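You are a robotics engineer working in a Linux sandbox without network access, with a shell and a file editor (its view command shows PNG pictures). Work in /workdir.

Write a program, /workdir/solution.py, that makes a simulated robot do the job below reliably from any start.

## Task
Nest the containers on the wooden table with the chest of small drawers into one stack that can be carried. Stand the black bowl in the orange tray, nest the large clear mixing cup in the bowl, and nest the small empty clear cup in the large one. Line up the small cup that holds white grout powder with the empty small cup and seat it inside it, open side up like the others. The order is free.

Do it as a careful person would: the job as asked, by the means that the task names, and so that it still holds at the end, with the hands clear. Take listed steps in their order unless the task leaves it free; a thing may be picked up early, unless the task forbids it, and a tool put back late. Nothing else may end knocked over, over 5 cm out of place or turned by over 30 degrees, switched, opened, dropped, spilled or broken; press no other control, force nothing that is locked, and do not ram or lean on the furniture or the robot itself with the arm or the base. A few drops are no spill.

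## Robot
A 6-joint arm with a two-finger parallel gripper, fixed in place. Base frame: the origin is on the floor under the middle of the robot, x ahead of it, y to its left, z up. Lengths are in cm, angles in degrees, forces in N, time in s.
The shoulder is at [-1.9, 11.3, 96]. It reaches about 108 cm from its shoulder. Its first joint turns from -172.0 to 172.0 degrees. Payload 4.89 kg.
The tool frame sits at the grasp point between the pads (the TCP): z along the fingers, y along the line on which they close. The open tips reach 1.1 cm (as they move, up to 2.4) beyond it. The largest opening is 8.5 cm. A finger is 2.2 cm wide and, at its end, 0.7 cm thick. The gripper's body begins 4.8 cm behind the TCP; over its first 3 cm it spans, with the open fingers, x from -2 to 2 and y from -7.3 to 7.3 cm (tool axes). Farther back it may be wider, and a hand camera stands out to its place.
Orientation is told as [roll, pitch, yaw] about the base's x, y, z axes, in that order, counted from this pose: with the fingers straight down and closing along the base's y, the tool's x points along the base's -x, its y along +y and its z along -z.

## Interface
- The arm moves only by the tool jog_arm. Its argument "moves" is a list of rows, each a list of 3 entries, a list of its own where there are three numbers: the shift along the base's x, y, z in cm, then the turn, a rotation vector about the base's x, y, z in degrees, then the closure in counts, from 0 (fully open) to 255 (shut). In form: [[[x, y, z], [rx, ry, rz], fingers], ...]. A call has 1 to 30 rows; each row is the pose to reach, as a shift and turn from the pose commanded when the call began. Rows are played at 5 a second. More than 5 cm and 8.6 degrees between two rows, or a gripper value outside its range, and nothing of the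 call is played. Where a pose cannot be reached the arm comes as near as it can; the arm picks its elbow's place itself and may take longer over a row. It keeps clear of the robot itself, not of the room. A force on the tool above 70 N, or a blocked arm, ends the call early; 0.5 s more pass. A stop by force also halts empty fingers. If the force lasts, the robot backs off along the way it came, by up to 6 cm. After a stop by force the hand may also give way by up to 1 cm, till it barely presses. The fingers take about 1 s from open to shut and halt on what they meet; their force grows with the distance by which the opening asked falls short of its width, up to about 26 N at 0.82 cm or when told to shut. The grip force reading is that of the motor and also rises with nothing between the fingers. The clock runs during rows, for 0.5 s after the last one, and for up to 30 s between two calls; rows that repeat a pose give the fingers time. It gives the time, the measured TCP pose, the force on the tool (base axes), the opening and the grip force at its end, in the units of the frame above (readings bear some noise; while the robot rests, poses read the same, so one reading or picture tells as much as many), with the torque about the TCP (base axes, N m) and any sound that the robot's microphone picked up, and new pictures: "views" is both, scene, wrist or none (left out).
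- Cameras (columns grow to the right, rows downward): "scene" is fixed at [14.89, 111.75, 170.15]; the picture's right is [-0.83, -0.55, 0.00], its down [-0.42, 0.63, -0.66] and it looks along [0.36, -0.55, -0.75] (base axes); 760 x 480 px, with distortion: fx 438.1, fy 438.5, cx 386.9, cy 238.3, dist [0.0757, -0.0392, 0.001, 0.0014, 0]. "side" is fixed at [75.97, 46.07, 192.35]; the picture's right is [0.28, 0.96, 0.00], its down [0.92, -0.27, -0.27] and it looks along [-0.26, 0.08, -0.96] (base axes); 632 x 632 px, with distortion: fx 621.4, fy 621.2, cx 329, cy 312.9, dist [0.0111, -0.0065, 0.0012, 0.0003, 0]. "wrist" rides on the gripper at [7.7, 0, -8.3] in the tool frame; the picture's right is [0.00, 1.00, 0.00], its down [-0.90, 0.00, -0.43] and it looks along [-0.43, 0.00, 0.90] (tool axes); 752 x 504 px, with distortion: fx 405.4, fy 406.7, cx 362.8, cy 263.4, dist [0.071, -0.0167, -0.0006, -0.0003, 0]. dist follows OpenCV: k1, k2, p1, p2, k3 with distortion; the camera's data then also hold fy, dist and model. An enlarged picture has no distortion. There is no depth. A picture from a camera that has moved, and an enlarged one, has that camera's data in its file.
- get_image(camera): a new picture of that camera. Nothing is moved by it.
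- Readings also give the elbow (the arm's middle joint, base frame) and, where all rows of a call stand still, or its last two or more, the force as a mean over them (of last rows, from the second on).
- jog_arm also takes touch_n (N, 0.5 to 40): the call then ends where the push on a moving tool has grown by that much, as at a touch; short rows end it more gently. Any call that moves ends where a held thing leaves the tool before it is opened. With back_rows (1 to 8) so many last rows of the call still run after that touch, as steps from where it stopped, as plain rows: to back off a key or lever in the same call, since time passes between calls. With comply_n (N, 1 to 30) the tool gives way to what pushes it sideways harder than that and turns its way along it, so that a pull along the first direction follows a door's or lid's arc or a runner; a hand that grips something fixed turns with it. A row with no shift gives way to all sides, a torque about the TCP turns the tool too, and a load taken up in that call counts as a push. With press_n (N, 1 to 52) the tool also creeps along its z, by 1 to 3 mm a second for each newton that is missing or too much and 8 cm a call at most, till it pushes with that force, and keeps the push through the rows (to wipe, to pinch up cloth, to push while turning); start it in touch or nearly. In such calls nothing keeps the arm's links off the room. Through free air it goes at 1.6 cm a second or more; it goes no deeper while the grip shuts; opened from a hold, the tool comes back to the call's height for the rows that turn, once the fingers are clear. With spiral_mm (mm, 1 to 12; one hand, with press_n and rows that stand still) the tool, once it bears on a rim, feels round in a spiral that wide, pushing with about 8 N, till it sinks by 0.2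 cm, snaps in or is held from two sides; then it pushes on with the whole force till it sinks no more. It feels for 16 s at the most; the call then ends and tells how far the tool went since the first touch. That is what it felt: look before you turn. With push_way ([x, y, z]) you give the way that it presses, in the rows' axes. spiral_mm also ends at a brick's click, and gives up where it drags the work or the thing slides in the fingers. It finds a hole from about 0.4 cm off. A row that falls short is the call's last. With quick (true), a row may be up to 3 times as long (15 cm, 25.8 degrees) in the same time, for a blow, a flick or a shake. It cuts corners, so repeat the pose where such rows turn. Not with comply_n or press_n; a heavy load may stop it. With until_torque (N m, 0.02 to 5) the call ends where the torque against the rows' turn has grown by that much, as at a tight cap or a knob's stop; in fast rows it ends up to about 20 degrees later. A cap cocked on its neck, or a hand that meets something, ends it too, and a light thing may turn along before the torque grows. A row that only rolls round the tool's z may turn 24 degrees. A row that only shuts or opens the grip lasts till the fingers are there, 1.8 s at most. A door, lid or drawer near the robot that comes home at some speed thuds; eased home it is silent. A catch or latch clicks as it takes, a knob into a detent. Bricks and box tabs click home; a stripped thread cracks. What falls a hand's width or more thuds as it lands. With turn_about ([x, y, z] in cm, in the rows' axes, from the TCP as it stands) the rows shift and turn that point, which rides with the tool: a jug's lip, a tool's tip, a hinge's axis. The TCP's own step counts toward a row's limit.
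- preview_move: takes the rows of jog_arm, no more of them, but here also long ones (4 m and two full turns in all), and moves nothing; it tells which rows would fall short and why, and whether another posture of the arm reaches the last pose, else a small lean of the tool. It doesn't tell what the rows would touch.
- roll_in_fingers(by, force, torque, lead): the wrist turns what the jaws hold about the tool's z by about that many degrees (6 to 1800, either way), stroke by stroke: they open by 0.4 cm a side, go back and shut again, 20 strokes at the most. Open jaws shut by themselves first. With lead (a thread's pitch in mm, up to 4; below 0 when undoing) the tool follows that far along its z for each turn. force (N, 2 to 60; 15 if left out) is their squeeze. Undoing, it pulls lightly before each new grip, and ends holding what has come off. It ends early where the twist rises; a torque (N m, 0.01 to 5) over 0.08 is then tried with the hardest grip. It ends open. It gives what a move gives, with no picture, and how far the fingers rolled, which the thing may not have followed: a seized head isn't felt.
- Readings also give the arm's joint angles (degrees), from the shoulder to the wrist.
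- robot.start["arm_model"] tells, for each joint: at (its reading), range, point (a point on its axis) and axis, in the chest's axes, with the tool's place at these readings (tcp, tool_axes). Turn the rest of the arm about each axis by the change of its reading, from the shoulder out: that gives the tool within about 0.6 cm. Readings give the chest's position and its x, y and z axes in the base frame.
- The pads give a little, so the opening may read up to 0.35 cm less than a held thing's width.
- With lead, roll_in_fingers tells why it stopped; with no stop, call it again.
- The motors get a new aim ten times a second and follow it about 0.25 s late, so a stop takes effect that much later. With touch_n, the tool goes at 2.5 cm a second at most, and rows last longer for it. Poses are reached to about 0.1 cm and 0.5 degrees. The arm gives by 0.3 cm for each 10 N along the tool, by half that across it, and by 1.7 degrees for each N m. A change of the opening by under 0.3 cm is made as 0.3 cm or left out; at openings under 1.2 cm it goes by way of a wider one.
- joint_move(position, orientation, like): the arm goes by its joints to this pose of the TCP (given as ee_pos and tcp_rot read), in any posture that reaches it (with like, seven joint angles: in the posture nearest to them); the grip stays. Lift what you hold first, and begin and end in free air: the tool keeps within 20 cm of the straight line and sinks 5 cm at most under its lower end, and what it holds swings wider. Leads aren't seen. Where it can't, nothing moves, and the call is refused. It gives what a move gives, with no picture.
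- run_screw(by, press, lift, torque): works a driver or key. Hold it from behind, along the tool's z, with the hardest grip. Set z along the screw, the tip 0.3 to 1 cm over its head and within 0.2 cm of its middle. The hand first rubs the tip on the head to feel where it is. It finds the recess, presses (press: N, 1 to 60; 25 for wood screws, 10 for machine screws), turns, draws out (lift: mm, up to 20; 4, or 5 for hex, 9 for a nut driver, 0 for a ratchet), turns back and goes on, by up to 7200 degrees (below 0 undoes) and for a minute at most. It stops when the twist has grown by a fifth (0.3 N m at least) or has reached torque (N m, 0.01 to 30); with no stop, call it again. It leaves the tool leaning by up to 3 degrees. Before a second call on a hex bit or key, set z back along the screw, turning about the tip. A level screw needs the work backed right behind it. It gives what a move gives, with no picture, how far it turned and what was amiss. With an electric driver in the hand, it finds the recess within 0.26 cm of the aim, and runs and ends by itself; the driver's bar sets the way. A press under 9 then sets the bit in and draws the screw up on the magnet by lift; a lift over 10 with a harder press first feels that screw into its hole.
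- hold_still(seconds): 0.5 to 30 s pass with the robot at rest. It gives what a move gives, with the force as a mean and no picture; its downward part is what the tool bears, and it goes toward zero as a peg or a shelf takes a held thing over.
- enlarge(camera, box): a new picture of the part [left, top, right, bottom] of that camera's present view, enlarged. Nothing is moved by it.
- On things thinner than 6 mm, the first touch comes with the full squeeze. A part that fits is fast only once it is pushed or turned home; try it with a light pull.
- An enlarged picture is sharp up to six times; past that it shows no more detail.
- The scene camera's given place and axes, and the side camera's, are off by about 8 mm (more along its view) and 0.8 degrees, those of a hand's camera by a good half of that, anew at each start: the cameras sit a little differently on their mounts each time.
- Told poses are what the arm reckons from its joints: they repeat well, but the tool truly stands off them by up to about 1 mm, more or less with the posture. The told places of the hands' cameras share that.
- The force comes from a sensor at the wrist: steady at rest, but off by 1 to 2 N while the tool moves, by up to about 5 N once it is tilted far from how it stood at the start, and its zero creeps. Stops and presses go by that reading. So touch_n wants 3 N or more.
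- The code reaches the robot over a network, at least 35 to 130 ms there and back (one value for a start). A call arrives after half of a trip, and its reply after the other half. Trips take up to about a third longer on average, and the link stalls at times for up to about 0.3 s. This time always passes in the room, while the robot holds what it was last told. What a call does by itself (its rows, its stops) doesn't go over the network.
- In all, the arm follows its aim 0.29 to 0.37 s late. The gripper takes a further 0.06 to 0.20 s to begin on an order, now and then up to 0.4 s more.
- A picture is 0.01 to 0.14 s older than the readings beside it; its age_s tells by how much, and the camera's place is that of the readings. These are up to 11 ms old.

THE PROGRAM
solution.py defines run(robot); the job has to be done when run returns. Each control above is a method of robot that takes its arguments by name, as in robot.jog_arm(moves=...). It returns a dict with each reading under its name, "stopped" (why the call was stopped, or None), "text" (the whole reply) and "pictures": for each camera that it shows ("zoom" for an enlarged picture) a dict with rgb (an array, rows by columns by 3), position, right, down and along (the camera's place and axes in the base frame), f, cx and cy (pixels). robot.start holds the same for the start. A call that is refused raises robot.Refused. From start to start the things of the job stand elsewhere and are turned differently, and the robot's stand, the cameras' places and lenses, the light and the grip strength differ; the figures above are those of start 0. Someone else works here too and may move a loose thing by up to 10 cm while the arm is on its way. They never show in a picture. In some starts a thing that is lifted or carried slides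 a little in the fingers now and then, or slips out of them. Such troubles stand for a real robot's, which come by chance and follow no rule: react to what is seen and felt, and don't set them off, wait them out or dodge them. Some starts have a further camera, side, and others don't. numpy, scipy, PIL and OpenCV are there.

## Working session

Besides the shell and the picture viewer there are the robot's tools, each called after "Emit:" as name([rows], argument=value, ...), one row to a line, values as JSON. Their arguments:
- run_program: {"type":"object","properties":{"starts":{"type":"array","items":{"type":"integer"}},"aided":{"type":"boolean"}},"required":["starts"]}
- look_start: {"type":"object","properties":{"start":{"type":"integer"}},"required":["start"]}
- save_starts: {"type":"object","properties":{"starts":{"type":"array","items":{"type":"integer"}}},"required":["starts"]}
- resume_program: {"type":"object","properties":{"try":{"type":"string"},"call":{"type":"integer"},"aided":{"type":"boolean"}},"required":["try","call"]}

Start 0 reads:
time: 0.0
ee_pos: [24.96, 29.69, 129.54]
tcp_rot: [0.0, 0.0, 0.0]
contact_force: [0.0, 0.0, 0.0]
ft_torque: [0.0, 0.0, 0.0]
grip_width: 8.53
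gripper_force: 0.2
joint angles: [35.1, -17.3, 0.0, 81.3, 64.0, 90.0, 35.1]
elbow: [-4.8, -6.69, 136.61]
chest position: [0.02, 0.02, 96.01]
chest axes: [[1.0, 0.0, 0.0], [0.0, 1.0, 0.0], [0.0, 0.0, 1.0]]
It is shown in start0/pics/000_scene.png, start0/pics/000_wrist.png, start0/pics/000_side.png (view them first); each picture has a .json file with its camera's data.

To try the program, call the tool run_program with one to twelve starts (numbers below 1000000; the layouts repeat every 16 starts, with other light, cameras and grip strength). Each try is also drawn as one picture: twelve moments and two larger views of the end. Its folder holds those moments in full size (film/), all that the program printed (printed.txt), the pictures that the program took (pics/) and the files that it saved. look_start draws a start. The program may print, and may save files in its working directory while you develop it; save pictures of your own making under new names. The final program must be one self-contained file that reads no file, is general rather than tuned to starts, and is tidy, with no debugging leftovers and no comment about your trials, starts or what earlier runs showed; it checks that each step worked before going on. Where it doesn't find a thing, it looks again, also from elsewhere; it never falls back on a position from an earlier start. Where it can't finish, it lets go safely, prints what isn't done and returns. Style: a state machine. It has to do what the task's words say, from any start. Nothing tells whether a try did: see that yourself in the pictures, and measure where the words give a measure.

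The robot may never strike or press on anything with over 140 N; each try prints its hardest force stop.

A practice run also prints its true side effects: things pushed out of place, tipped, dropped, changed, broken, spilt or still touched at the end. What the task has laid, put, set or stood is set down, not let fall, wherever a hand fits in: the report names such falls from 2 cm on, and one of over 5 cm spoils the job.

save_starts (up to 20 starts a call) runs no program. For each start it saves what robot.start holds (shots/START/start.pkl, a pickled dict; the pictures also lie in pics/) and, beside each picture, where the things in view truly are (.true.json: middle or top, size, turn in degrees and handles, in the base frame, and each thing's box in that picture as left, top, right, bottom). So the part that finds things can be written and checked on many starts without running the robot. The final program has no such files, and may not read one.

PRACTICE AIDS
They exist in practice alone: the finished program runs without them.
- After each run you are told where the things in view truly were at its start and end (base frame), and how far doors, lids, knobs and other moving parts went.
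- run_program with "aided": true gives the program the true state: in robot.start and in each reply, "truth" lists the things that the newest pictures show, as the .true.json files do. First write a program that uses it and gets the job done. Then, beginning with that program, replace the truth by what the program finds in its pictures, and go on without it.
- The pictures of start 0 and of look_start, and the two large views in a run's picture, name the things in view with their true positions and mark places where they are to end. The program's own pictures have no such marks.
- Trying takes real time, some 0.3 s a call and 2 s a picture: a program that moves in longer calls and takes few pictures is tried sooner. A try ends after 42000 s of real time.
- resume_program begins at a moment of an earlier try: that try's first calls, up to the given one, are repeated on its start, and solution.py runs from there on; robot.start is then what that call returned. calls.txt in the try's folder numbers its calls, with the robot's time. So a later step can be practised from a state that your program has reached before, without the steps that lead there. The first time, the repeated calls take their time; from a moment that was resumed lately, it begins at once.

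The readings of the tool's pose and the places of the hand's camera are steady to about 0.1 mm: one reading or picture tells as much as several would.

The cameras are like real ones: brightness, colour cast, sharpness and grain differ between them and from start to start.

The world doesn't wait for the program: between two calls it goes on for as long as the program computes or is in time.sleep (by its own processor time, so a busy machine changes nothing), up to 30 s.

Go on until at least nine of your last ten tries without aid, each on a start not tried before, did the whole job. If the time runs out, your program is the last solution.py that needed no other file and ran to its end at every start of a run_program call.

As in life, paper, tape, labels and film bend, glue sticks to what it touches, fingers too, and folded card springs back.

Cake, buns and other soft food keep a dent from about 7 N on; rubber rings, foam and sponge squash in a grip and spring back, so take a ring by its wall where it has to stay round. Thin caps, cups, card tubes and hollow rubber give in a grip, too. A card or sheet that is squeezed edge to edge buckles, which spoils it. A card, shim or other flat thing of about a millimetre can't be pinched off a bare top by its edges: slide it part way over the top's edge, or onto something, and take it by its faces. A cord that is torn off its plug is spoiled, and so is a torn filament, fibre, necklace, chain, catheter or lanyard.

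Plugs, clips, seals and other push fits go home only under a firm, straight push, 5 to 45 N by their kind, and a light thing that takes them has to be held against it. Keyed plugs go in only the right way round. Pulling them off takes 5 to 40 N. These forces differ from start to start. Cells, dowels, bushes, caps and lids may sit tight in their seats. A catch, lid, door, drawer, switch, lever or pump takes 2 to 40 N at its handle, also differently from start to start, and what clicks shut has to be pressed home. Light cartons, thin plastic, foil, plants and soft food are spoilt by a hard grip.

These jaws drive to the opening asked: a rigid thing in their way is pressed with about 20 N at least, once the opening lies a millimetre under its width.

```bash
cd /workdir; ls -laR . | head -50; cat start0/pics/*.json; nproc; python3 -c "import cv2, scipy, numpy; print(cv2.__version__, scipy.__version__, numpy.__version__)"
```

```text
.:
total 16
drwxr-xr-x  4 agent agent 4096 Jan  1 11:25 .
drwxr-xr-x 22 root  root  4096 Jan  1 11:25 ..
drwxr-xr-x  2 agent agent 4096 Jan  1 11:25 pics
drwxr-xr-x  3 agent agent 4096 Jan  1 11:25 start0

./pics:
total 8
drwxr-xr-x 2 agent agent 4096 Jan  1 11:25 .
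drwxr-xr-x 4 agent agent 4096 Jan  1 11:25 ..

./start0:
total 12
drwxr-xr-x 3 agent agent 4096 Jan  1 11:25 .
drwxr-xr-x 4 agent agent 4096 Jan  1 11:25 ..
drwxr-xr-x 2 agent agent 4096 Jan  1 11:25 pics

./start0/pics:
total 1648
drwxr-xr-x 2 agent agent   4096 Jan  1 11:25 .
drwxr-xr-x 3 agent agent   4096 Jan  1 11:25 ..
-rw-r--r-- 1 agent agent    274 Jan  1  1970 000_scene.json
-rw-r--r-- 1 agent agent 562981 Jan  1  1970 000_scene.png
-rw-r--r-- 1 agent agent    270 Jan  1  1970 000_side.json
-rw-r--r-- 1 agent agent 565927 Jan  1  1970 000_side.png
-rw-r--r-- 1 agent agent    271 Jan  1  1970 000_wrist.json
-rw-r--r-- 1 agent agent 529488 Jan  1  1970 000_wrist.png
{"position": [14.89, 111.75, 170.15], "right": [-0.832, -0.5548, 0.0], "down": [-0.4183, 0.6274, -0.6568], "along": [0.3644, -0.5464, -0.7541], "f": 438.1, "cx": 386.9, "cy": 238.3, "fy": 438.5, "dist": [0.0757, -0.0392, 0.001, 0.0014, 0], "model": "radial", "age_s": 0.041}{"position": [75.97, 46.07, 192.35], "right": [0.2799, 0.96, 0.0], "down": [0.9233, -0.2691, -0.2741], "along": [-0.2632, 0.0767, -0.9617], "f": 621.4, "cx": 329.0, "cy": 312.9, "fy": 621.2, "dist": [0.0111, -0.0065, 0.0012, 0.0003, 0], "model": "radial", "age_s": 0.02}{"position": [17.3, 29.69, 137.82], "right": [-0.0011, 1.0, 0.0009], "down": [0.9031, 0.0007, 0.4295], "along": [0.4295, 0.0012, -0.9031], "f": 405.4, "cx": 362.8, "cy": 263.4, "fy": 406.7, "dist": [0.071, -0.0167, -0.0006, -0.0003, 0], "model": "radial", "age_s": 0.042}2
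4.12.0 1.16.1 2.3.5
```

View /workdir/start0/pics/000_scene.png

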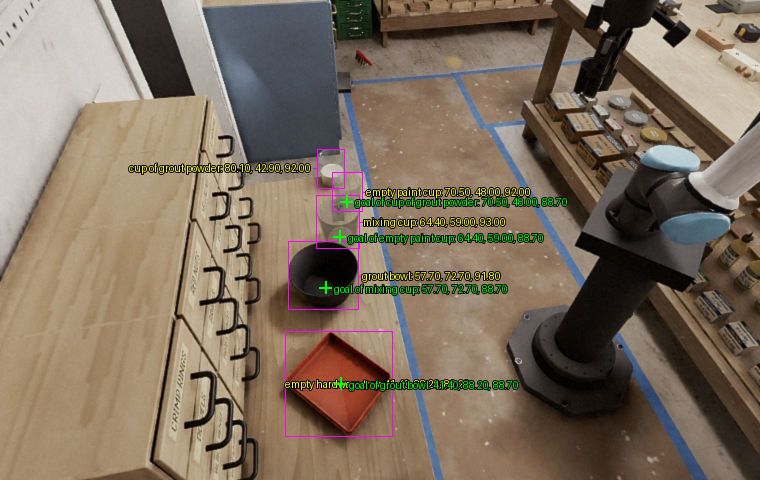

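View /workdir/start0/pics/000_wrist.png

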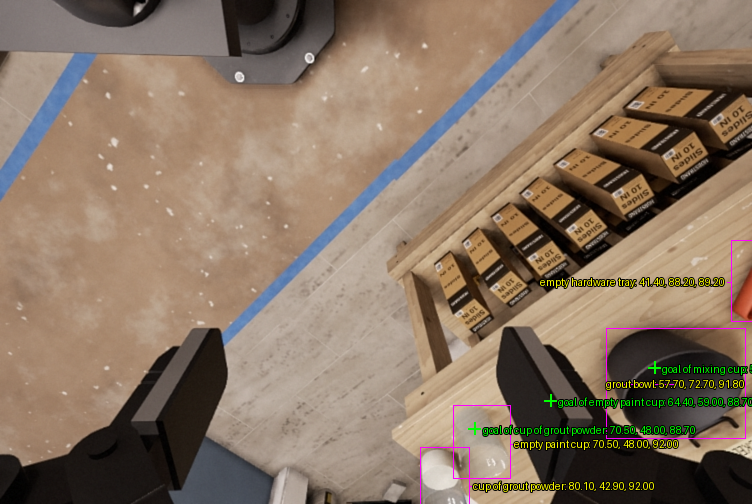

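View /workdir/start0/pics/000_side.png

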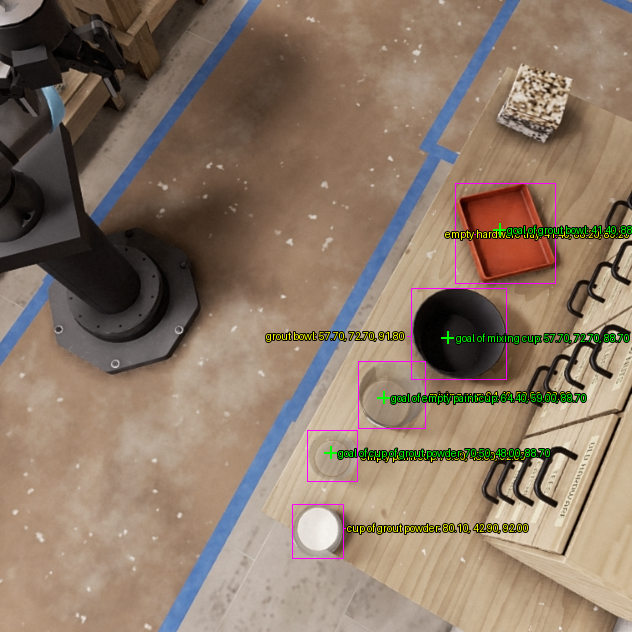

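Emit:
save_starts(starts=[0,1,2,3,4,5,6,7,8,9,10,11,12,13,14,15])

```text
shots/0: start.pkl, pics/000_scene.true.json, pics/000_wrist.true.json, pics/000_side.true.json
shots/1: start.pkl, pics/000_scene.true.json, pics/000_wrist.true.json, pics/000_side.true.json
shots/2: start.pkl, pics/000_scene.true.json, pics/000_wrist.true.json, pics/000_side.true.json
shots/3: start.pkl, pics/000_scene.true.json, pics/000_wrist.true.json, pics/000_side.true.json
shots/4: start.pkl, pics/000_scene.true.json, pics/000_wrist.true.json, pics/000_side.true.json
shots/5: start.pkl, pics/000_scene.true.json, pics/000_wrist.true.json, pics/000_side.true.json
shots/6: start.pkl, pics/000_scene.true.json, pics/000_wrist.true.json, pics/000_side.true.json
shots/7: start.pkl, pics/000_scene.true.json, pics/000_wrist.true.json, pics/000_side.true.json
shots/8: start.pkl, pics/000_scene.true.json, pics/000_wrist.true.json, pics/000_side.true.json
shots/9: start.pkl, pics/000_scene.true.json, pics/000_wrist.true.json, pics/000_side.true.json
shots/10: start.pkl, pics/000_scene.true.json, pics/000_wrist.true.json, pics/000_side.true.json
shots/11: start.pkl, pics/000_scene.true.json, pics/000_wrist.true.json, pics/000_side.true.json
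shots/12: start.pkl, pics/000_scene.true.json, pics/000_wrist.true.json, pics/000_side.true.json
shots/13: start.pkl, pics/000_scene.true.json, pics/000_wrist.true.json, pics/000_side.true.json
shots/14: start.pkl, pics/000_scene.true.json, pics/000_wrist.true.json, pics/000_side.true.json
shots/15: start.pkl, pics/000_scene.true.json, pics/000_wrist.true.json, pics/000_side.true.json
```

```bash
cd /workdir; ls shots/0 shots/0/pics; cat shots/0/pics/000_scene.true.json; echo; python3 -c "
import pickle
s=pickle.load(open('shots/0/start.pkl','rb'))
for k,v in s.items():
    if k=='pictures':
        for c,p in v.items():
            print(c,{a:(b.shape if a=='rgb' else b) for a,b in p.items()})
    else: print(k,v)
"
```

```text
shots/0:
pics
start.pkl

shots/0/pics:
000_scene.json
000_scene.png
000_scene.true.json
000_side.json
000_side.png
000_side.true.json
000_wrist.json
000_wrist.png
000_wrist.true.json
{"time_s": 0.0, "things": [{"name": "grout bowl", "centre": [57.7, 72.7, 91.8], "size": [15.0, 14.6, 7.6], "yaw": 138.0, "tilt": 0, "foot_top_z": [88.0, 95.6], "box": [288, 241, 358, 309]}, {"name": "empty hardware tray", "centre": [41.4, 88.2, 89.2], "size": [16.0, 13.0, 2.5], "yaw": 178.0, "tilt": 0, "foot_top_z": [88.0, 90.5], "box": [285, 331, 392, 436]}, {"name": "mixing cup", "centre": [64.4, 59.0, 93.0], "size": [10.0, 9.8, 10.0], "yaw": 45.0, "tilt": 0, "foot_top_z": [88.0, 98.0], "box": [316, 195, 359, 248]}, {"name": "empty paint cup", "centre": [70.5, 48.0, 92.0], "size": [7.4, 7.2, 8.0], "yaw": 76.0, "tilt": 0, "foot_top_z": [88.0, 96.0], "box": [332, 172, 362, 211]}, {"name": "cup of grout powder", "centre": [80.1, 42.9, 92.0], "size": [7.4, 7.2, 8.0], "yaw": -45.0, "tilt": 0, "foot_top_z": [88.0, 96.0], "box": [317, 149, 344, 188]}]}
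stopped None
text time: 0.0
ee_pos: [24.96, 29.69, 129.54]
tcp_rot: [0.0, 0.0, 0.0]
contact_force: [0.0, 0.0, 0.0]
ft_torque: [0.0, 0.0, 0.0]
grip_width: 8.53
gripper_force: 0.2
joint angles: [35.1, -17.3, 0.0, 81.3, 64.0, 90.0, 35.1]
elbow: [-4.8, -6.69, 136.61]
chest position: [0.02, 0.02, 96.01]
chest axes: [[1.0, 0.0, 0.0], [0.0, 1.0, 0.0], [0.0, 0.0, 1.0]]
time 0.0
ee_pos [24.96, 29.69, 129.54]
tcp_rot [0.0, 0.0, 0.0]
contact_force [0.0, 0.0, 0.0]
ft_torque [0.0, 0.0, 0.0]
grip_width 8.53
gripper_force 0.2
joint angles [35.1, -17.3, 0.0, 81.3, 64.0, 90.0, 35.1]
elbow [-4.8, -6.69, 136.61]
chest position [0.02, 0.02, 96.01]
chest axes [[1.0, 0.0, 0.0], [0.0, 1.0, 0.0], [0.0, 0.0, 1.0]]
scene {'position': array([ 14.89, 111.75, 170.15]), 'right': array([-0.832 , -0.5548,  0.    ]), 'down': array([-0.4183,  0.6274, -0.6568]), 'along': array([ 0.3644, -0.5464, -0.7541]), 'f': 438.1, 'cx': 386.9, 'cy': 238.3, 'fy': 438.5, 'dist': array([ 0.0757, -0.0392,  0.001 ,  0.0014,  0.    ]), 'model': 'radial', 'age_s': 0.041, 'rgb': (480, 760, 3)}
wrist {'position': array([ 17.3 ,  29.69, 137.82]), 'right': array([-1.1e-03,  1.0e+00,  9.0e-04]), 'down': array([9.031e-01, 7.000e-04, 4.295e-01]), 'along': array([ 0.4295,  0.0012, -0.9031]), 'f': 405.4, 'cx': 362.8, 'cy': 263.4, 'fy': 406.7, 'dist': array([ 0.071 , -0.0167, -0.0006, -0.0003,  0.    ]), 'model': 'radial', 'age_s': 0.042, 'rgb': (504, 752, 3)}
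side {'position': array([ 75.97,  46.07, 192.35]), 'right': array([0.2799, 0.96  , 0.    ]), 'down': array([ 0.9233, -0.2691, -0.2741]), 'along': array([-0.2632,  0.0767, -0.9617]), 'f': 621.4, 'cx': 329.0, 'cy': 312.9, 'fy': 621.2, 'dist': array([ 0.0111, -0.0065,  0.0012,  0.0003,  0.    ]), 'model': 'radial', 'age_s': 0.02, 'rgb': (632, 632, 3)}
arm_model {'at': [35.06, -17.31, 0.0, 81.34, 64.01, 89.98, 35.05], 'range': [[-170.0, 170.0], [-95.0, 112.0], [0.0, 0.0], [2.0, 164.0], [-66.0, 273.0], [-170.0, 170.0], [-175.0, 175.0]], 'point': [[6.0, 0.0, 0.0], [-1.93, 11.3, 0.0], [-1.93, 11.3, 0.0], [-4.75, -6.69, 40.58], [24.09, 13.55, 57.74], [16.8, 23.95, 57.74], [24.98, 29.69, 47.74]], 'axis': [[0.0, 0.0, 1.0], [-0.5744, 0.8185, 0.0], [0.0, 0.0, 0.0], [-0.5744, 0.8185, 0.0], [0.5744, -0.8185, 0.0], [-0.8185, -0.5744, 0.0003], [-0.0004, 0.0001, -1.0]], 'slides': [False, False, False, False, False, False, False], 'tcp': [24.97, 29.7, 33.54], 'tool_axes': [[-1.0, -0.0001, 0.0004], [-0.0001, 1.0, 0.0001], [-0.0004, 0.0001, -1.0]]}
```

```bash
cd /workdir; python3 -c "
import pickle,json,glob
for i in range(16):
    s=pickle.load(open(f'shots/{i}/start.pkl','rb'))
    print('==',i,s['ee_pos'],s['tcp_rot'],s['chest_position'] if 'chest_position' in s else '', {c:(p['position'],p['rgb'].shape, p['f']) for c,p in s['pictures'].items()})
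    seen={}
    for f in glob.glob(f'shots/{i}/pics/*.true.json'):
        t=json.load(open(f))
        print(f, json.dumps(t)[:0], end=' ')
    print()
" | head -60
```

```text
== 0 [24.96, 29.69, 129.54] [0.0, 0.0, 0.0]  {'scene': (array([ 14.89, 111.75, 170.15]), (480, 760, 3), 438.1), 'wrist': (array([ 17.3 ,  29.69, 137.82]), (504, 752, 3), 405.4), 'side': (array([ 75.97,  46.07, 192.35]), (632, 632, 3), 621.4)}
shots/0/pics/000_wrist.true.json  shots/0/pics/000_side.true.json  shots/0/pics/000_scene.true.json  
== 1 [46.38, 10.22, 122.02] [0.2, -0.2, 0.0]  {'scene': (array([ -1.31,  94.  , 178.56]), (480, 760, 3), 438.2), 'wrist': (array([ 38.68,  10.2 , 130.29]), (504, 752, 3), 405.4), 'side': (array([ 34.19,  51.  , 200.03]), (632, 632, 3), 482.1)}
shots/1/pics/000_wrist.true.json  shots/1/pics/000_side.true.json  shots/1/pics/000_scene.true.json  
== 2 [4.49, 38.53, 127.76] [0.0, 0.0, 0.0]  {'scene': (array([117.06,  22.61, 160.2 ]), (480, 760, 3), 429.3), 'wrist': (array([ -3.21,  38.56, 136.04]), (504, 752, 3), 405.4), 'side': (array([ 41.44,  18.03, 199.44]), (632, 632, 3), 535.3)}
shots/2/pics/000_wrist.true.json  shots/2/pics/000_side.true.json  shots/2/pics/000_scene.true.json  
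== 3 [24.2, 39.14, 128.41] [0.0, 0.0, -0.1]  {'scene': (array([  9.12, 112.51, 167.24]), (480, 760, 3), 441.3), 'wrist': (array([ 16.52,  39.14, 136.68]), (504, 752, 3), 405.4), 'side': (array([ 52.31,  57.56, 197.69]), (632, 632, 3), 623.5)}
shots/3/pics/000_wrist.true.json  shots/3/pics/000_side.true.json  shots/3/pics/000_scene.true.json  
== 4 [45.88, 11.99, 126.7] [0.0, -0.1, 0.1]  {'scene': (array([ 36.06, 102.47, 179.43]), (480, 760, 3), 478.0), 'wrist': (array([ 38.19,  11.95, 134.98]), (504, 752, 3), 405.4), 'side': (array([ 58.27,  49.84, 198.79]), (632, 632, 3), 498.5)}
shots/4/pics/000_wrist.true.json  shots/4/pics/000_side.true.json  shots/4/pics/000_scene.true.json  
== 5 [46.61, 8.72, 123.12] [-0.1, -0.1, 0.1]  {'scene': (array([ 93.27,  10.96, 179.82]), (480, 760, 3), 441.7), 'wrist': (array([ 38.91,   8.73, 131.4 ]), (504, 752, 3), 405.4), 'side': (array([ 65.38,  69.53, 194.94]), (632, 632, 3), 625.5)}
shots/5/pics/000_wrist.true.json  shots/5/pics/000_side.true.json  shots/5/pics/000_scene.true.json  
== 6 [32.36, 34.59, 125.12] [0.1, -0.1, 0.1]  {'scene': (array([ 79.09,  -7.33, 159.37]), (480, 760, 3), 521.8), 'wrist': (array([ 24.67,  34.6 , 133.41]), (504, 752, 3), 405.4), 'side': (array([ 13.97,  59.99, 192.42]), (632, 632, 3), 669.9)}
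shots/6/pics/000_wrist.true.json  shots/6/pics/000_side.true.json  shots/6/pics/000_scene.true.json  
== 7 [38.17, 6.76, 128.64] [-0.1, 0.0, -0.1]  {'scene': (array([-11.25,  70.48, 183.81]), (480, 760, 3), 473.3), 'wrist': (array([ 30.48,   6.77, 136.92]), (504, 752, 3), 405.4), 'side': (array([ 75.4 ,  45.46, 193.79]), (632, 632, 3), 430.9)}
shots/7/pics/000_wrist.true.json  shots/7/pics/000_side.true.json  shots/7/pics/000_scene.true.json  
== 8 [36.84, 29.85, 127.46] [0.0, 0.0, 0.1]  {'scene': (array([104.19,   2.06, 162.95]), (480, 760, 3), 470.1), 'wrist': (array([ 29.17,  29.84, 135.76]), (504, 752, 3), 405.4), 'side': (array([ 68.84,  65.5 , 196.59]), (632, 632, 3), 643.8)}
shots/8/pics/000_wrist.true.json  shots/8/pics/000_side.true.json  shots/8/pics/000_scene.true.json  
== 9 [24.47, 42.95, 123.71] [0.0, 0.1, -0.1]  {'scene': (array([ 79.33,  18.89, 181.58]), (480, 760, 3), 431.6), 'wrist': (array([ 16.79,  42.96, 132.  ]), (504, 752, 3), 405.4), 'side': (array([ 49.26,  83.03, 194.68]), (632, 632, 3), 649.1)}
shots/9/pics/000_wrist.true.json  shots/9/pics/000_side.true.json  shots/9/pics/000_scene.true.json  
== 10 [45.05, 14.72, 126.62] [0.0, 0.0, 0.1]  {'scene': (array([-15.92,  76.1 , 167.76]), (480, 760, 3), 445.3), 'wrist': (array([ 37.35,  14.7 , 134.91]), (504, 752, 3), 405.4), 'side': (array([ 55.36,  60.26, 196.74]), (632, 632, 3), 643.8)}
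shots/10/pics/000_wrist.true.json  shots/10/pics/000_side.true.json  shots/10/pics/000_scene.true.json  
== 11 [36.17, 36.08, 123.47] [0.0, 0.0, 0.0]  {'scene': (array([-37.58,  83.67, 189.13]), (480, 760, 3), 633.6), 'wrist': (array([ 28.46,  36.09, 131.75]), (504, 752, 3), 405.4), 'side': (array([ 47.3 ,  67.67, 193.96]), (632, 632, 3), 724.8)}
shots/11/pics/000_wrist.true.json  shots/11/pics/000_side.true.json  shots/11/pics/000_scene.true.json  
== 12 [42.33, 21.34, 119.77] [0.0, -0.1, 0.1]  {'scene': (array([ 61.98,  -2.87, 177.83]), (480, 760, 3), 556.3), 'wrist': (array([ 34.61,  21.36, 128.05]), (504, 752, 3), 405.4), 'side': (array([ 26.09,  73.84, 192.27]), (632, 632, 3), 614.5)}
shots/12/pics/000_wrist.true.json  shots/12/pics/000_side.true.json  shots/12/pics/000_scene.true.json  
== 13 [6.05, 38.32, 126.51] [0.1, 0.0, 0.0]  {'scene': (array([-43.86,  65.24, 199.25]), (480, 760, 3), 633.6), 'wrist': (array([ -1.64,  38.3 , 134.79]), (504, 752, 3), 405.4), 'side': (array([ 40.79,  74.44, 198.47]), (632, 632, 3), 466.4)}
shots/13/pics/000_wrist.true.json  shots/13/pics/000_side.true.json  shots/13/pics/000_scene.true.json  
== 14 [31.97, 21.99, 129.93] [0.1, 0.1, -0.2]  {'scene': (array([ -1.72,  86.88, 174.94]), (480, 760, 3), 437.1), 'wrist': (array([ 24.32,  22.  , 138.16]), (504, 752, 3), 405.4), 'side': (array([ 67.48,  42.95, 196.57]), (632, 632, 3), 467.1)}
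shots/14/pics/000_wrist.true.json  shots/14/pics/000_side.true.json  shots/14/pics/000_scene.true.json  
== 15 [32.72, 20.96, 127.28] [0.0, -0.1, 0.0]  {'scene': (array([ 51.5 , -23.91, 158.4 ]), (480, 760, 3), 633.6), 'wrist': (array([ 24.99,  20.96, 135.54]), (504, 752, 3), 405.4), 'side': (array([ 31.41,  76.68, 194.45]), (632, 632, 3), 633.1)}
shots/15/pics/000_wrist.true.json  shots/15/pics/000_side.true.json  shots/15/pics/000_scene.true.json  
```

```bash
cd /workdir; cat > lib_dev.py <<'E'
import pickle,json,glob,numpy as np
def truth(i):
    d={}
    for f in glob.glob(f'shots/{i}/pics/*.true.json'):
        for t in json.load(open(f))['things']:
            d[t['name']]=t
    return d
def start(i): return pickle.load(open(f'shots/{i}/start.pkl','rb'))
E
python3 -c "
from lib_dev import *
for i in range(16):
    print('==',i)
    for k,t in sorted(truth(i).items()): print('  ',k,t['centre'],t['size'],t['yaw'],t['foot_top_z'], 'r=%.0f'%np.hypot(*t['centre'][:2]), [x for x in t if x not in ('name','centre','size','yaw','tilt','foot_top_z','box')])
"
python3 -c "
from lib_dev import *
import cv2
for cam,sz in (('scene',(500,316)),('side',(400,400))):
  ims=[cv2.resize(start(i)['pictures'][cam]['rgb'],sz,interpolation=cv2.INTER_AREA) for i in range(16)]
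  m=np.vstack([np.hstack(ims[r*4:r*4+4]) for r in range(4)])
  cv2.imwrite(f'/tmp/m_{cam}.png',m[:,:,::-1])
"
```

```text
== 0
   cup of grout powder [80.1, 42.9, 92.0] [7.4, 7.2, 8.0] -45.0 [88.0, 96.0] r=91 []
   empty hardware tray [41.4, 88.2, 89.2] [16.0, 13.0, 2.5] 178.0 [88.0, 90.5] r=97 []
   empty paint cup [70.5, 48.0, 92.0] [7.4, 7.2, 8.0] 76.0 [88.0, 96.0] r=85 []
   grout bowl [57.7, 72.7, 91.8] [15.0, 14.6, 7.6] 138.0 [88.0, 95.6] r=93 []
   mixing cup [64.4, 59.0, 93.0] [10.0, 9.8, 10.0] 45.0 [88.0, 98.0] r=87 []
== 1
   cup of grout powder [80.1, 43.0, 92.0] [7.4, 7.2, 8.0] -45.0 [88.0, 96.0] r=91 []
   empty hardware tray [37.7, 92.2, 89.2] [16.0, 13.0, 2.5] -42.0 [88.0, 90.5] r=100 []
   empty paint cup [72.3, 49.7, 92.0] [7.4, 7.2, 8.0] -45.0 [88.0, 96.0] r=88 []
   grout bowl [47.7, 74.8, 91.8] [15.0, 14.6, 7.6] -64.0 [88.0, 95.6] r=89 []
   mixing cup [65.2, 59.8, 93.0] [10.0, 9.8, 10.0] -75.0 [88.0, 98.0] r=88 []
== 2
   cup of grout powder [83.6, 39.4, 92.0] [7.4, 7.2, 8.0] -45.0 [88.0, 96.0] r=92 []
   empty hardware tray [36.1, 85.3, 89.2] [16.0, 13.0, 2.5] -110.0 [88.0, 90.5] r=93 []
   empty paint cup [75.9, 46.2, 92.0] [7.4, 7.2, 8.0] -45.0 [88.0, 96.0] r=89 []
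   grout bowl [56.1, 66.0, 91.8] [15.0, 14.6, 7.6] -45.0 [88.0, 95.6] r=87 []
   mixing cup [64.6, 53.7, 93.0] [10.0, 9.8, 10.0] -123.0 [88.0, 98.0] r=84 []
== 3
   cup of grout powder [76.6, 39.4, 92.0] [7.4, 7.2, 8.0] -45.0 [88.0, 96.0] r=86 []
   empty hardware tray [32.2, 84.8, 89.2] [16.0, 13.0, 2.5] -110.0 [88.0, 90.5] r=91 []
   empty paint cup [65.6, 44.3, 92.0] [7.4, 7.2, 8.0] -118.0 [88.0, 96.0] r=79 []
   grout bowl [49.0, 66.0, 91.8] [15.0, 14.6, 7.6] -45.0 [88.0, 95.6] r=82 []
   mixing cup [61.9, 57.3, 93.0] [10.0, 9.8, 10.0] 123.0 [88.0, 98.0] r=84 []
== 4
   cup of grout powder [87.1, 35.9, 92.0] [7.4, 7.2, 8.0] -45.0 [88.0, 96.0] r=94 []
   empty hardware tray [42.2, 83.0, 89.2] [16.0, 13.0, 2.5] -130.0 [88.0, 90.5] r=93 []
   empty paint cup [84.6, 47.9, 92.0] [7.4, 7.2, 8.0] 81.0 [88.0, 96.0] r=97 []
   grout bowl [63.1, 66.8, 91.8] [15.0, 14.6, 7.6] -18.0 [88.0, 95.6] r=92 []
   mixing cup [70.9, 51.2, 93.0] [10.0, 9.8, 10.0] -45.0 [88.0, 98.0] r=87 []
== 5
   cup of grout powder [87.1, 35.9, 92.0] [7.4, 7.2, 8.0] -45.0 [88.0, 96.0] r=94 []
   empty hardware tray [42.0, 79.3, 89.2] [16.0, 13.0, 2.5] -128.0 [88.0, 90.5] r=90 []
   empty paint cup [80.9, 43.2, 92.0] [7.4, 7.2, 8.0] 151.0 [88.0, 96.0] r=92 []
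   grout bowl [58.2, 69.0, 91.8] [15.0, 14.6, 7.6] -150.0 [88.0, 95.6] r=90 []
   mixing cup [75.9, 55.6, 93.0] [10.0, 9.8, 10.0] -147.0 [88.0, 98.0] r=94 []
== 6
   cup of grout powder [76.6, 39.4, 92.0] [7.4, 7.2, 8.0] -45.0 [88.0, 96.0] r=86 []
   empty hardware tray [32.8, 86.1, 89.2] [16.0, 13.0, 2.5] 72.0 [88.0, 90.5] r=92 []
   empty paint cup [73.6, 51.3, 92.0] [7.4, 7.2, 8.0] 15.0 [88.0, 96.0] r=90 []
   grout bowl [49.0, 66.0, 91.8] [15.0, 14.6, 7.6] -45.0 [88.0, 95.6] r=82 []
   mixing cup [60.3, 54.7, 93.0] [10.0, 9.8, 10.0] -45.0 [88.0, 98.0] r=81 []
== 7
   cup of grout powder [76.5, 39.4, 92.0] [7.4, 7.2, 8.0] -45.0 [88.0, 96.0] r=86 []
   empty hardware tray [33.8, 85.7, 89.2] [16.0, 13.0, 2.5] -163.0 [88.0, 90.5] r=92 []
   empty paint cup [68.8, 46.2, 92.0] [7.4, 7.2, 8.0] -45.0 [88.0, 96.0] r=83 []
   grout bowl [47.1, 67.0, 91.8] [15.0, 14.6, 7.6] -47.0 [88.0, 95.6] r=82 []
   mixing cup [62.8, 57.5, 93.0] [10.0, 9.8, 10.0] -27.0 [88.0, 98.0] r=85 []
== 8
   cup of grout powder [87.1, 35.9, 92.0] [7.4, 7.2, 8.0] -45.0 [88.0, 96.0] r=94 []
   empty hardware tray [43.0, 83.4, 89.2] [16.0, 13.0, 2.5] -75.0 [88.0, 90.5] r=94 []
   empty paint cup [79.7, 51.2, 92.0] [7.4, 7.2, 8.0] -30.0 [88.0, 96.0] r=95 []
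   grout bowl [62.6, 66.2, 91.8] [15.0, 14.6, 7.6] 158.0 [88.0, 95.6] r=91 []
   mixing cup [67.4, 47.9, 93.0] [10.0, 9.8, 10.0] 132.0 [88.0, 98.0] r=83 []
== 9
   cup of grout powder [76.6, 39.4, 92.0] [7.4, 7.2, 8.0] -45.0 [88.0, 96.0] r=86 []
   empty hardware tray [31.5, 87.0, 89.2] [16.0, 13.0, 2.5] -91.0 [88.0, 90.5] r=93 []
   empty paint cup [66.0, 44.5, 92.0] [7.4, 7.2, 8.0] -164.0 [88.0, 96.0] r=80 []
   grout bowl [50.4, 69.8, 91.8] [15.0, 14.6, 7.6] 36.0 [88.0, 95.6] r=86 []
   mixing cup [57.3, 53.7, 93.0] [10.0, 9.8, 10.0] -24.0 [88.0, 98.0] r=79 []
== 10
   cup of grout powder [76.5, 32.4, 92.0] [7.4, 7.2, 8.0] -45.0 [88.0, 96.0] r=83 []
   empty hardware tray [34.0, 81.8, 89.2] [16.0, 13.0, 2.5] -114.0 [88.0, 90.5] r=89 []
   empty paint cup [70.8, 41.7, 92.0] [7.4, 7.2, 8.0] -23.0 [88.0, 96.0] r=82 []
   grout bowl [52.4, 64.4, 91.8] [15.0, 14.6, 7.6] 93.0 [88.0, 95.6] r=83 []
   mixing cup [60.3, 47.6, 93.0] [10.0, 9.8, 10.0] -45.0 [88.0, 98.0] r=77 []
== 11
   cup of grout powder [76.6, 39.4, 92.0] [7.4, 7.2, 8.0] -45.0 [88.0, 96.0] r=86 []
   empty hardware tray [38.8, 82.5, 89.2] [16.0, 13.0, 2.5] 161.0 [88.0, 90.5] r=91 []
   empty paint cup [72.9, 51.0, 92.0] [7.4, 7.2, 8.0] 70.0 [88.0, 96.0] r=89 []
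   grout bowl [49.0, 66.0, 91.8] [15.0, 14.6, 7.6] -45.0 [88.0, 95.6] r=82 []
   mixing cup [60.3, 54.7, 93.0] [10.0, 9.8, 10.0] -45.0 [88.0, 98.0] r=81 []
== 12
   cup of grout powder [80.1, 35.9, 92.0] [7.4, 7.2, 8.0] -45.0 [88.0, 96.0] r=88 []
   empty hardware tray [36.4, 80.7, 89.2] [16.0, 13.0, 2.5] -29.0 [88.0, 90.5] r=89 []
   empty paint cup [75.1, 44.8, 92.0] [7.4, 7.2, 8.0] -110.0 [88.0, 96.0] r=87 []
   grout bowl [53.5, 64.1, 91.8] [15.0, 14.6, 7.6] -68.0 [88.0, 95.6] r=83 []
   mixing cup [63.9, 51.1, 93.0] [10.0, 9.8, 10.0] -45.0 [88.0, 98.0] r=82 []
== 13
   cup of grout powder [83.6, 39.4, 92.0] [7.4, 7.2, 8.0] -45.0 [88.0, 96.0] r=92 []
   empty hardware tray [37.7, 84.2, 89.2] [16.0, 13.0, 2.5] 177.0 [88.0, 90.5] r=92 []
   empty paint cup [78.1, 48.5, 92.0] [7.4, 7.2, 8.0] -113.0 [88.0, 96.0] r=92 []
   grout bowl [61.0, 70.9, 91.8] [15.0, 14.6, 7.6] -172.0 [88.0, 95.6] r=94 []
   mixing cup [71.6, 58.0, 93.0] [10.0, 9.8, 10.0] 46.0 [88.0, 98.0] r=92 []
== 14
   cup of grout powder [83.6, 39.4, 92.0] [7.4, 7.2, 8.0] -45.0 [88.0, 96.0] r=92 []
   empty hardware tray [42.4, 84.0, 89.2] [16.0, 13.0, 2.5] 176.0 [88.0, 90.5] r=94 []
   empty paint cup [81.2, 50.6, 92.0] [7.4, 7.2, 8.0] 138.0 [88.0, 96.0] r=96 []
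   grout bowl [60.2, 70.4, 91.8] [15.0, 14.6, 7.6] -120.0 [88.0, 95.6] r=93 []
   mixing cup [67.4, 54.7, 93.0] [10.0, 9.8, 10.0] -45.0 [88.0, 98.0] r=87 []
== 15
   cup of grout powder [80.1, 35.9, 92.0] [7.4, 7.2, 8.0] -45.0 [88.0, 96.0] r=88 []
   empty hardware tray [38.2, 85.4, 89.2] [16.0, 13.0, 2.5] -168.0 [88.0, 90.5] r=94 []
   empty paint cup [74.3, 46.6, 92.0] [7.4, 7.2, 8.0] -135.0 [88.0, 96.0] r=88 []
   grout bowl [52.5, 62.4, 91.8] [15.0, 14.6, 7.6] -45.0 [88.0, 95.6] r=82 []
   mixing cup [60.5, 49.1, 93.0] [10.0, 9.8, 10.0] 58.0 [88.0, 98.0] r=78 []
```

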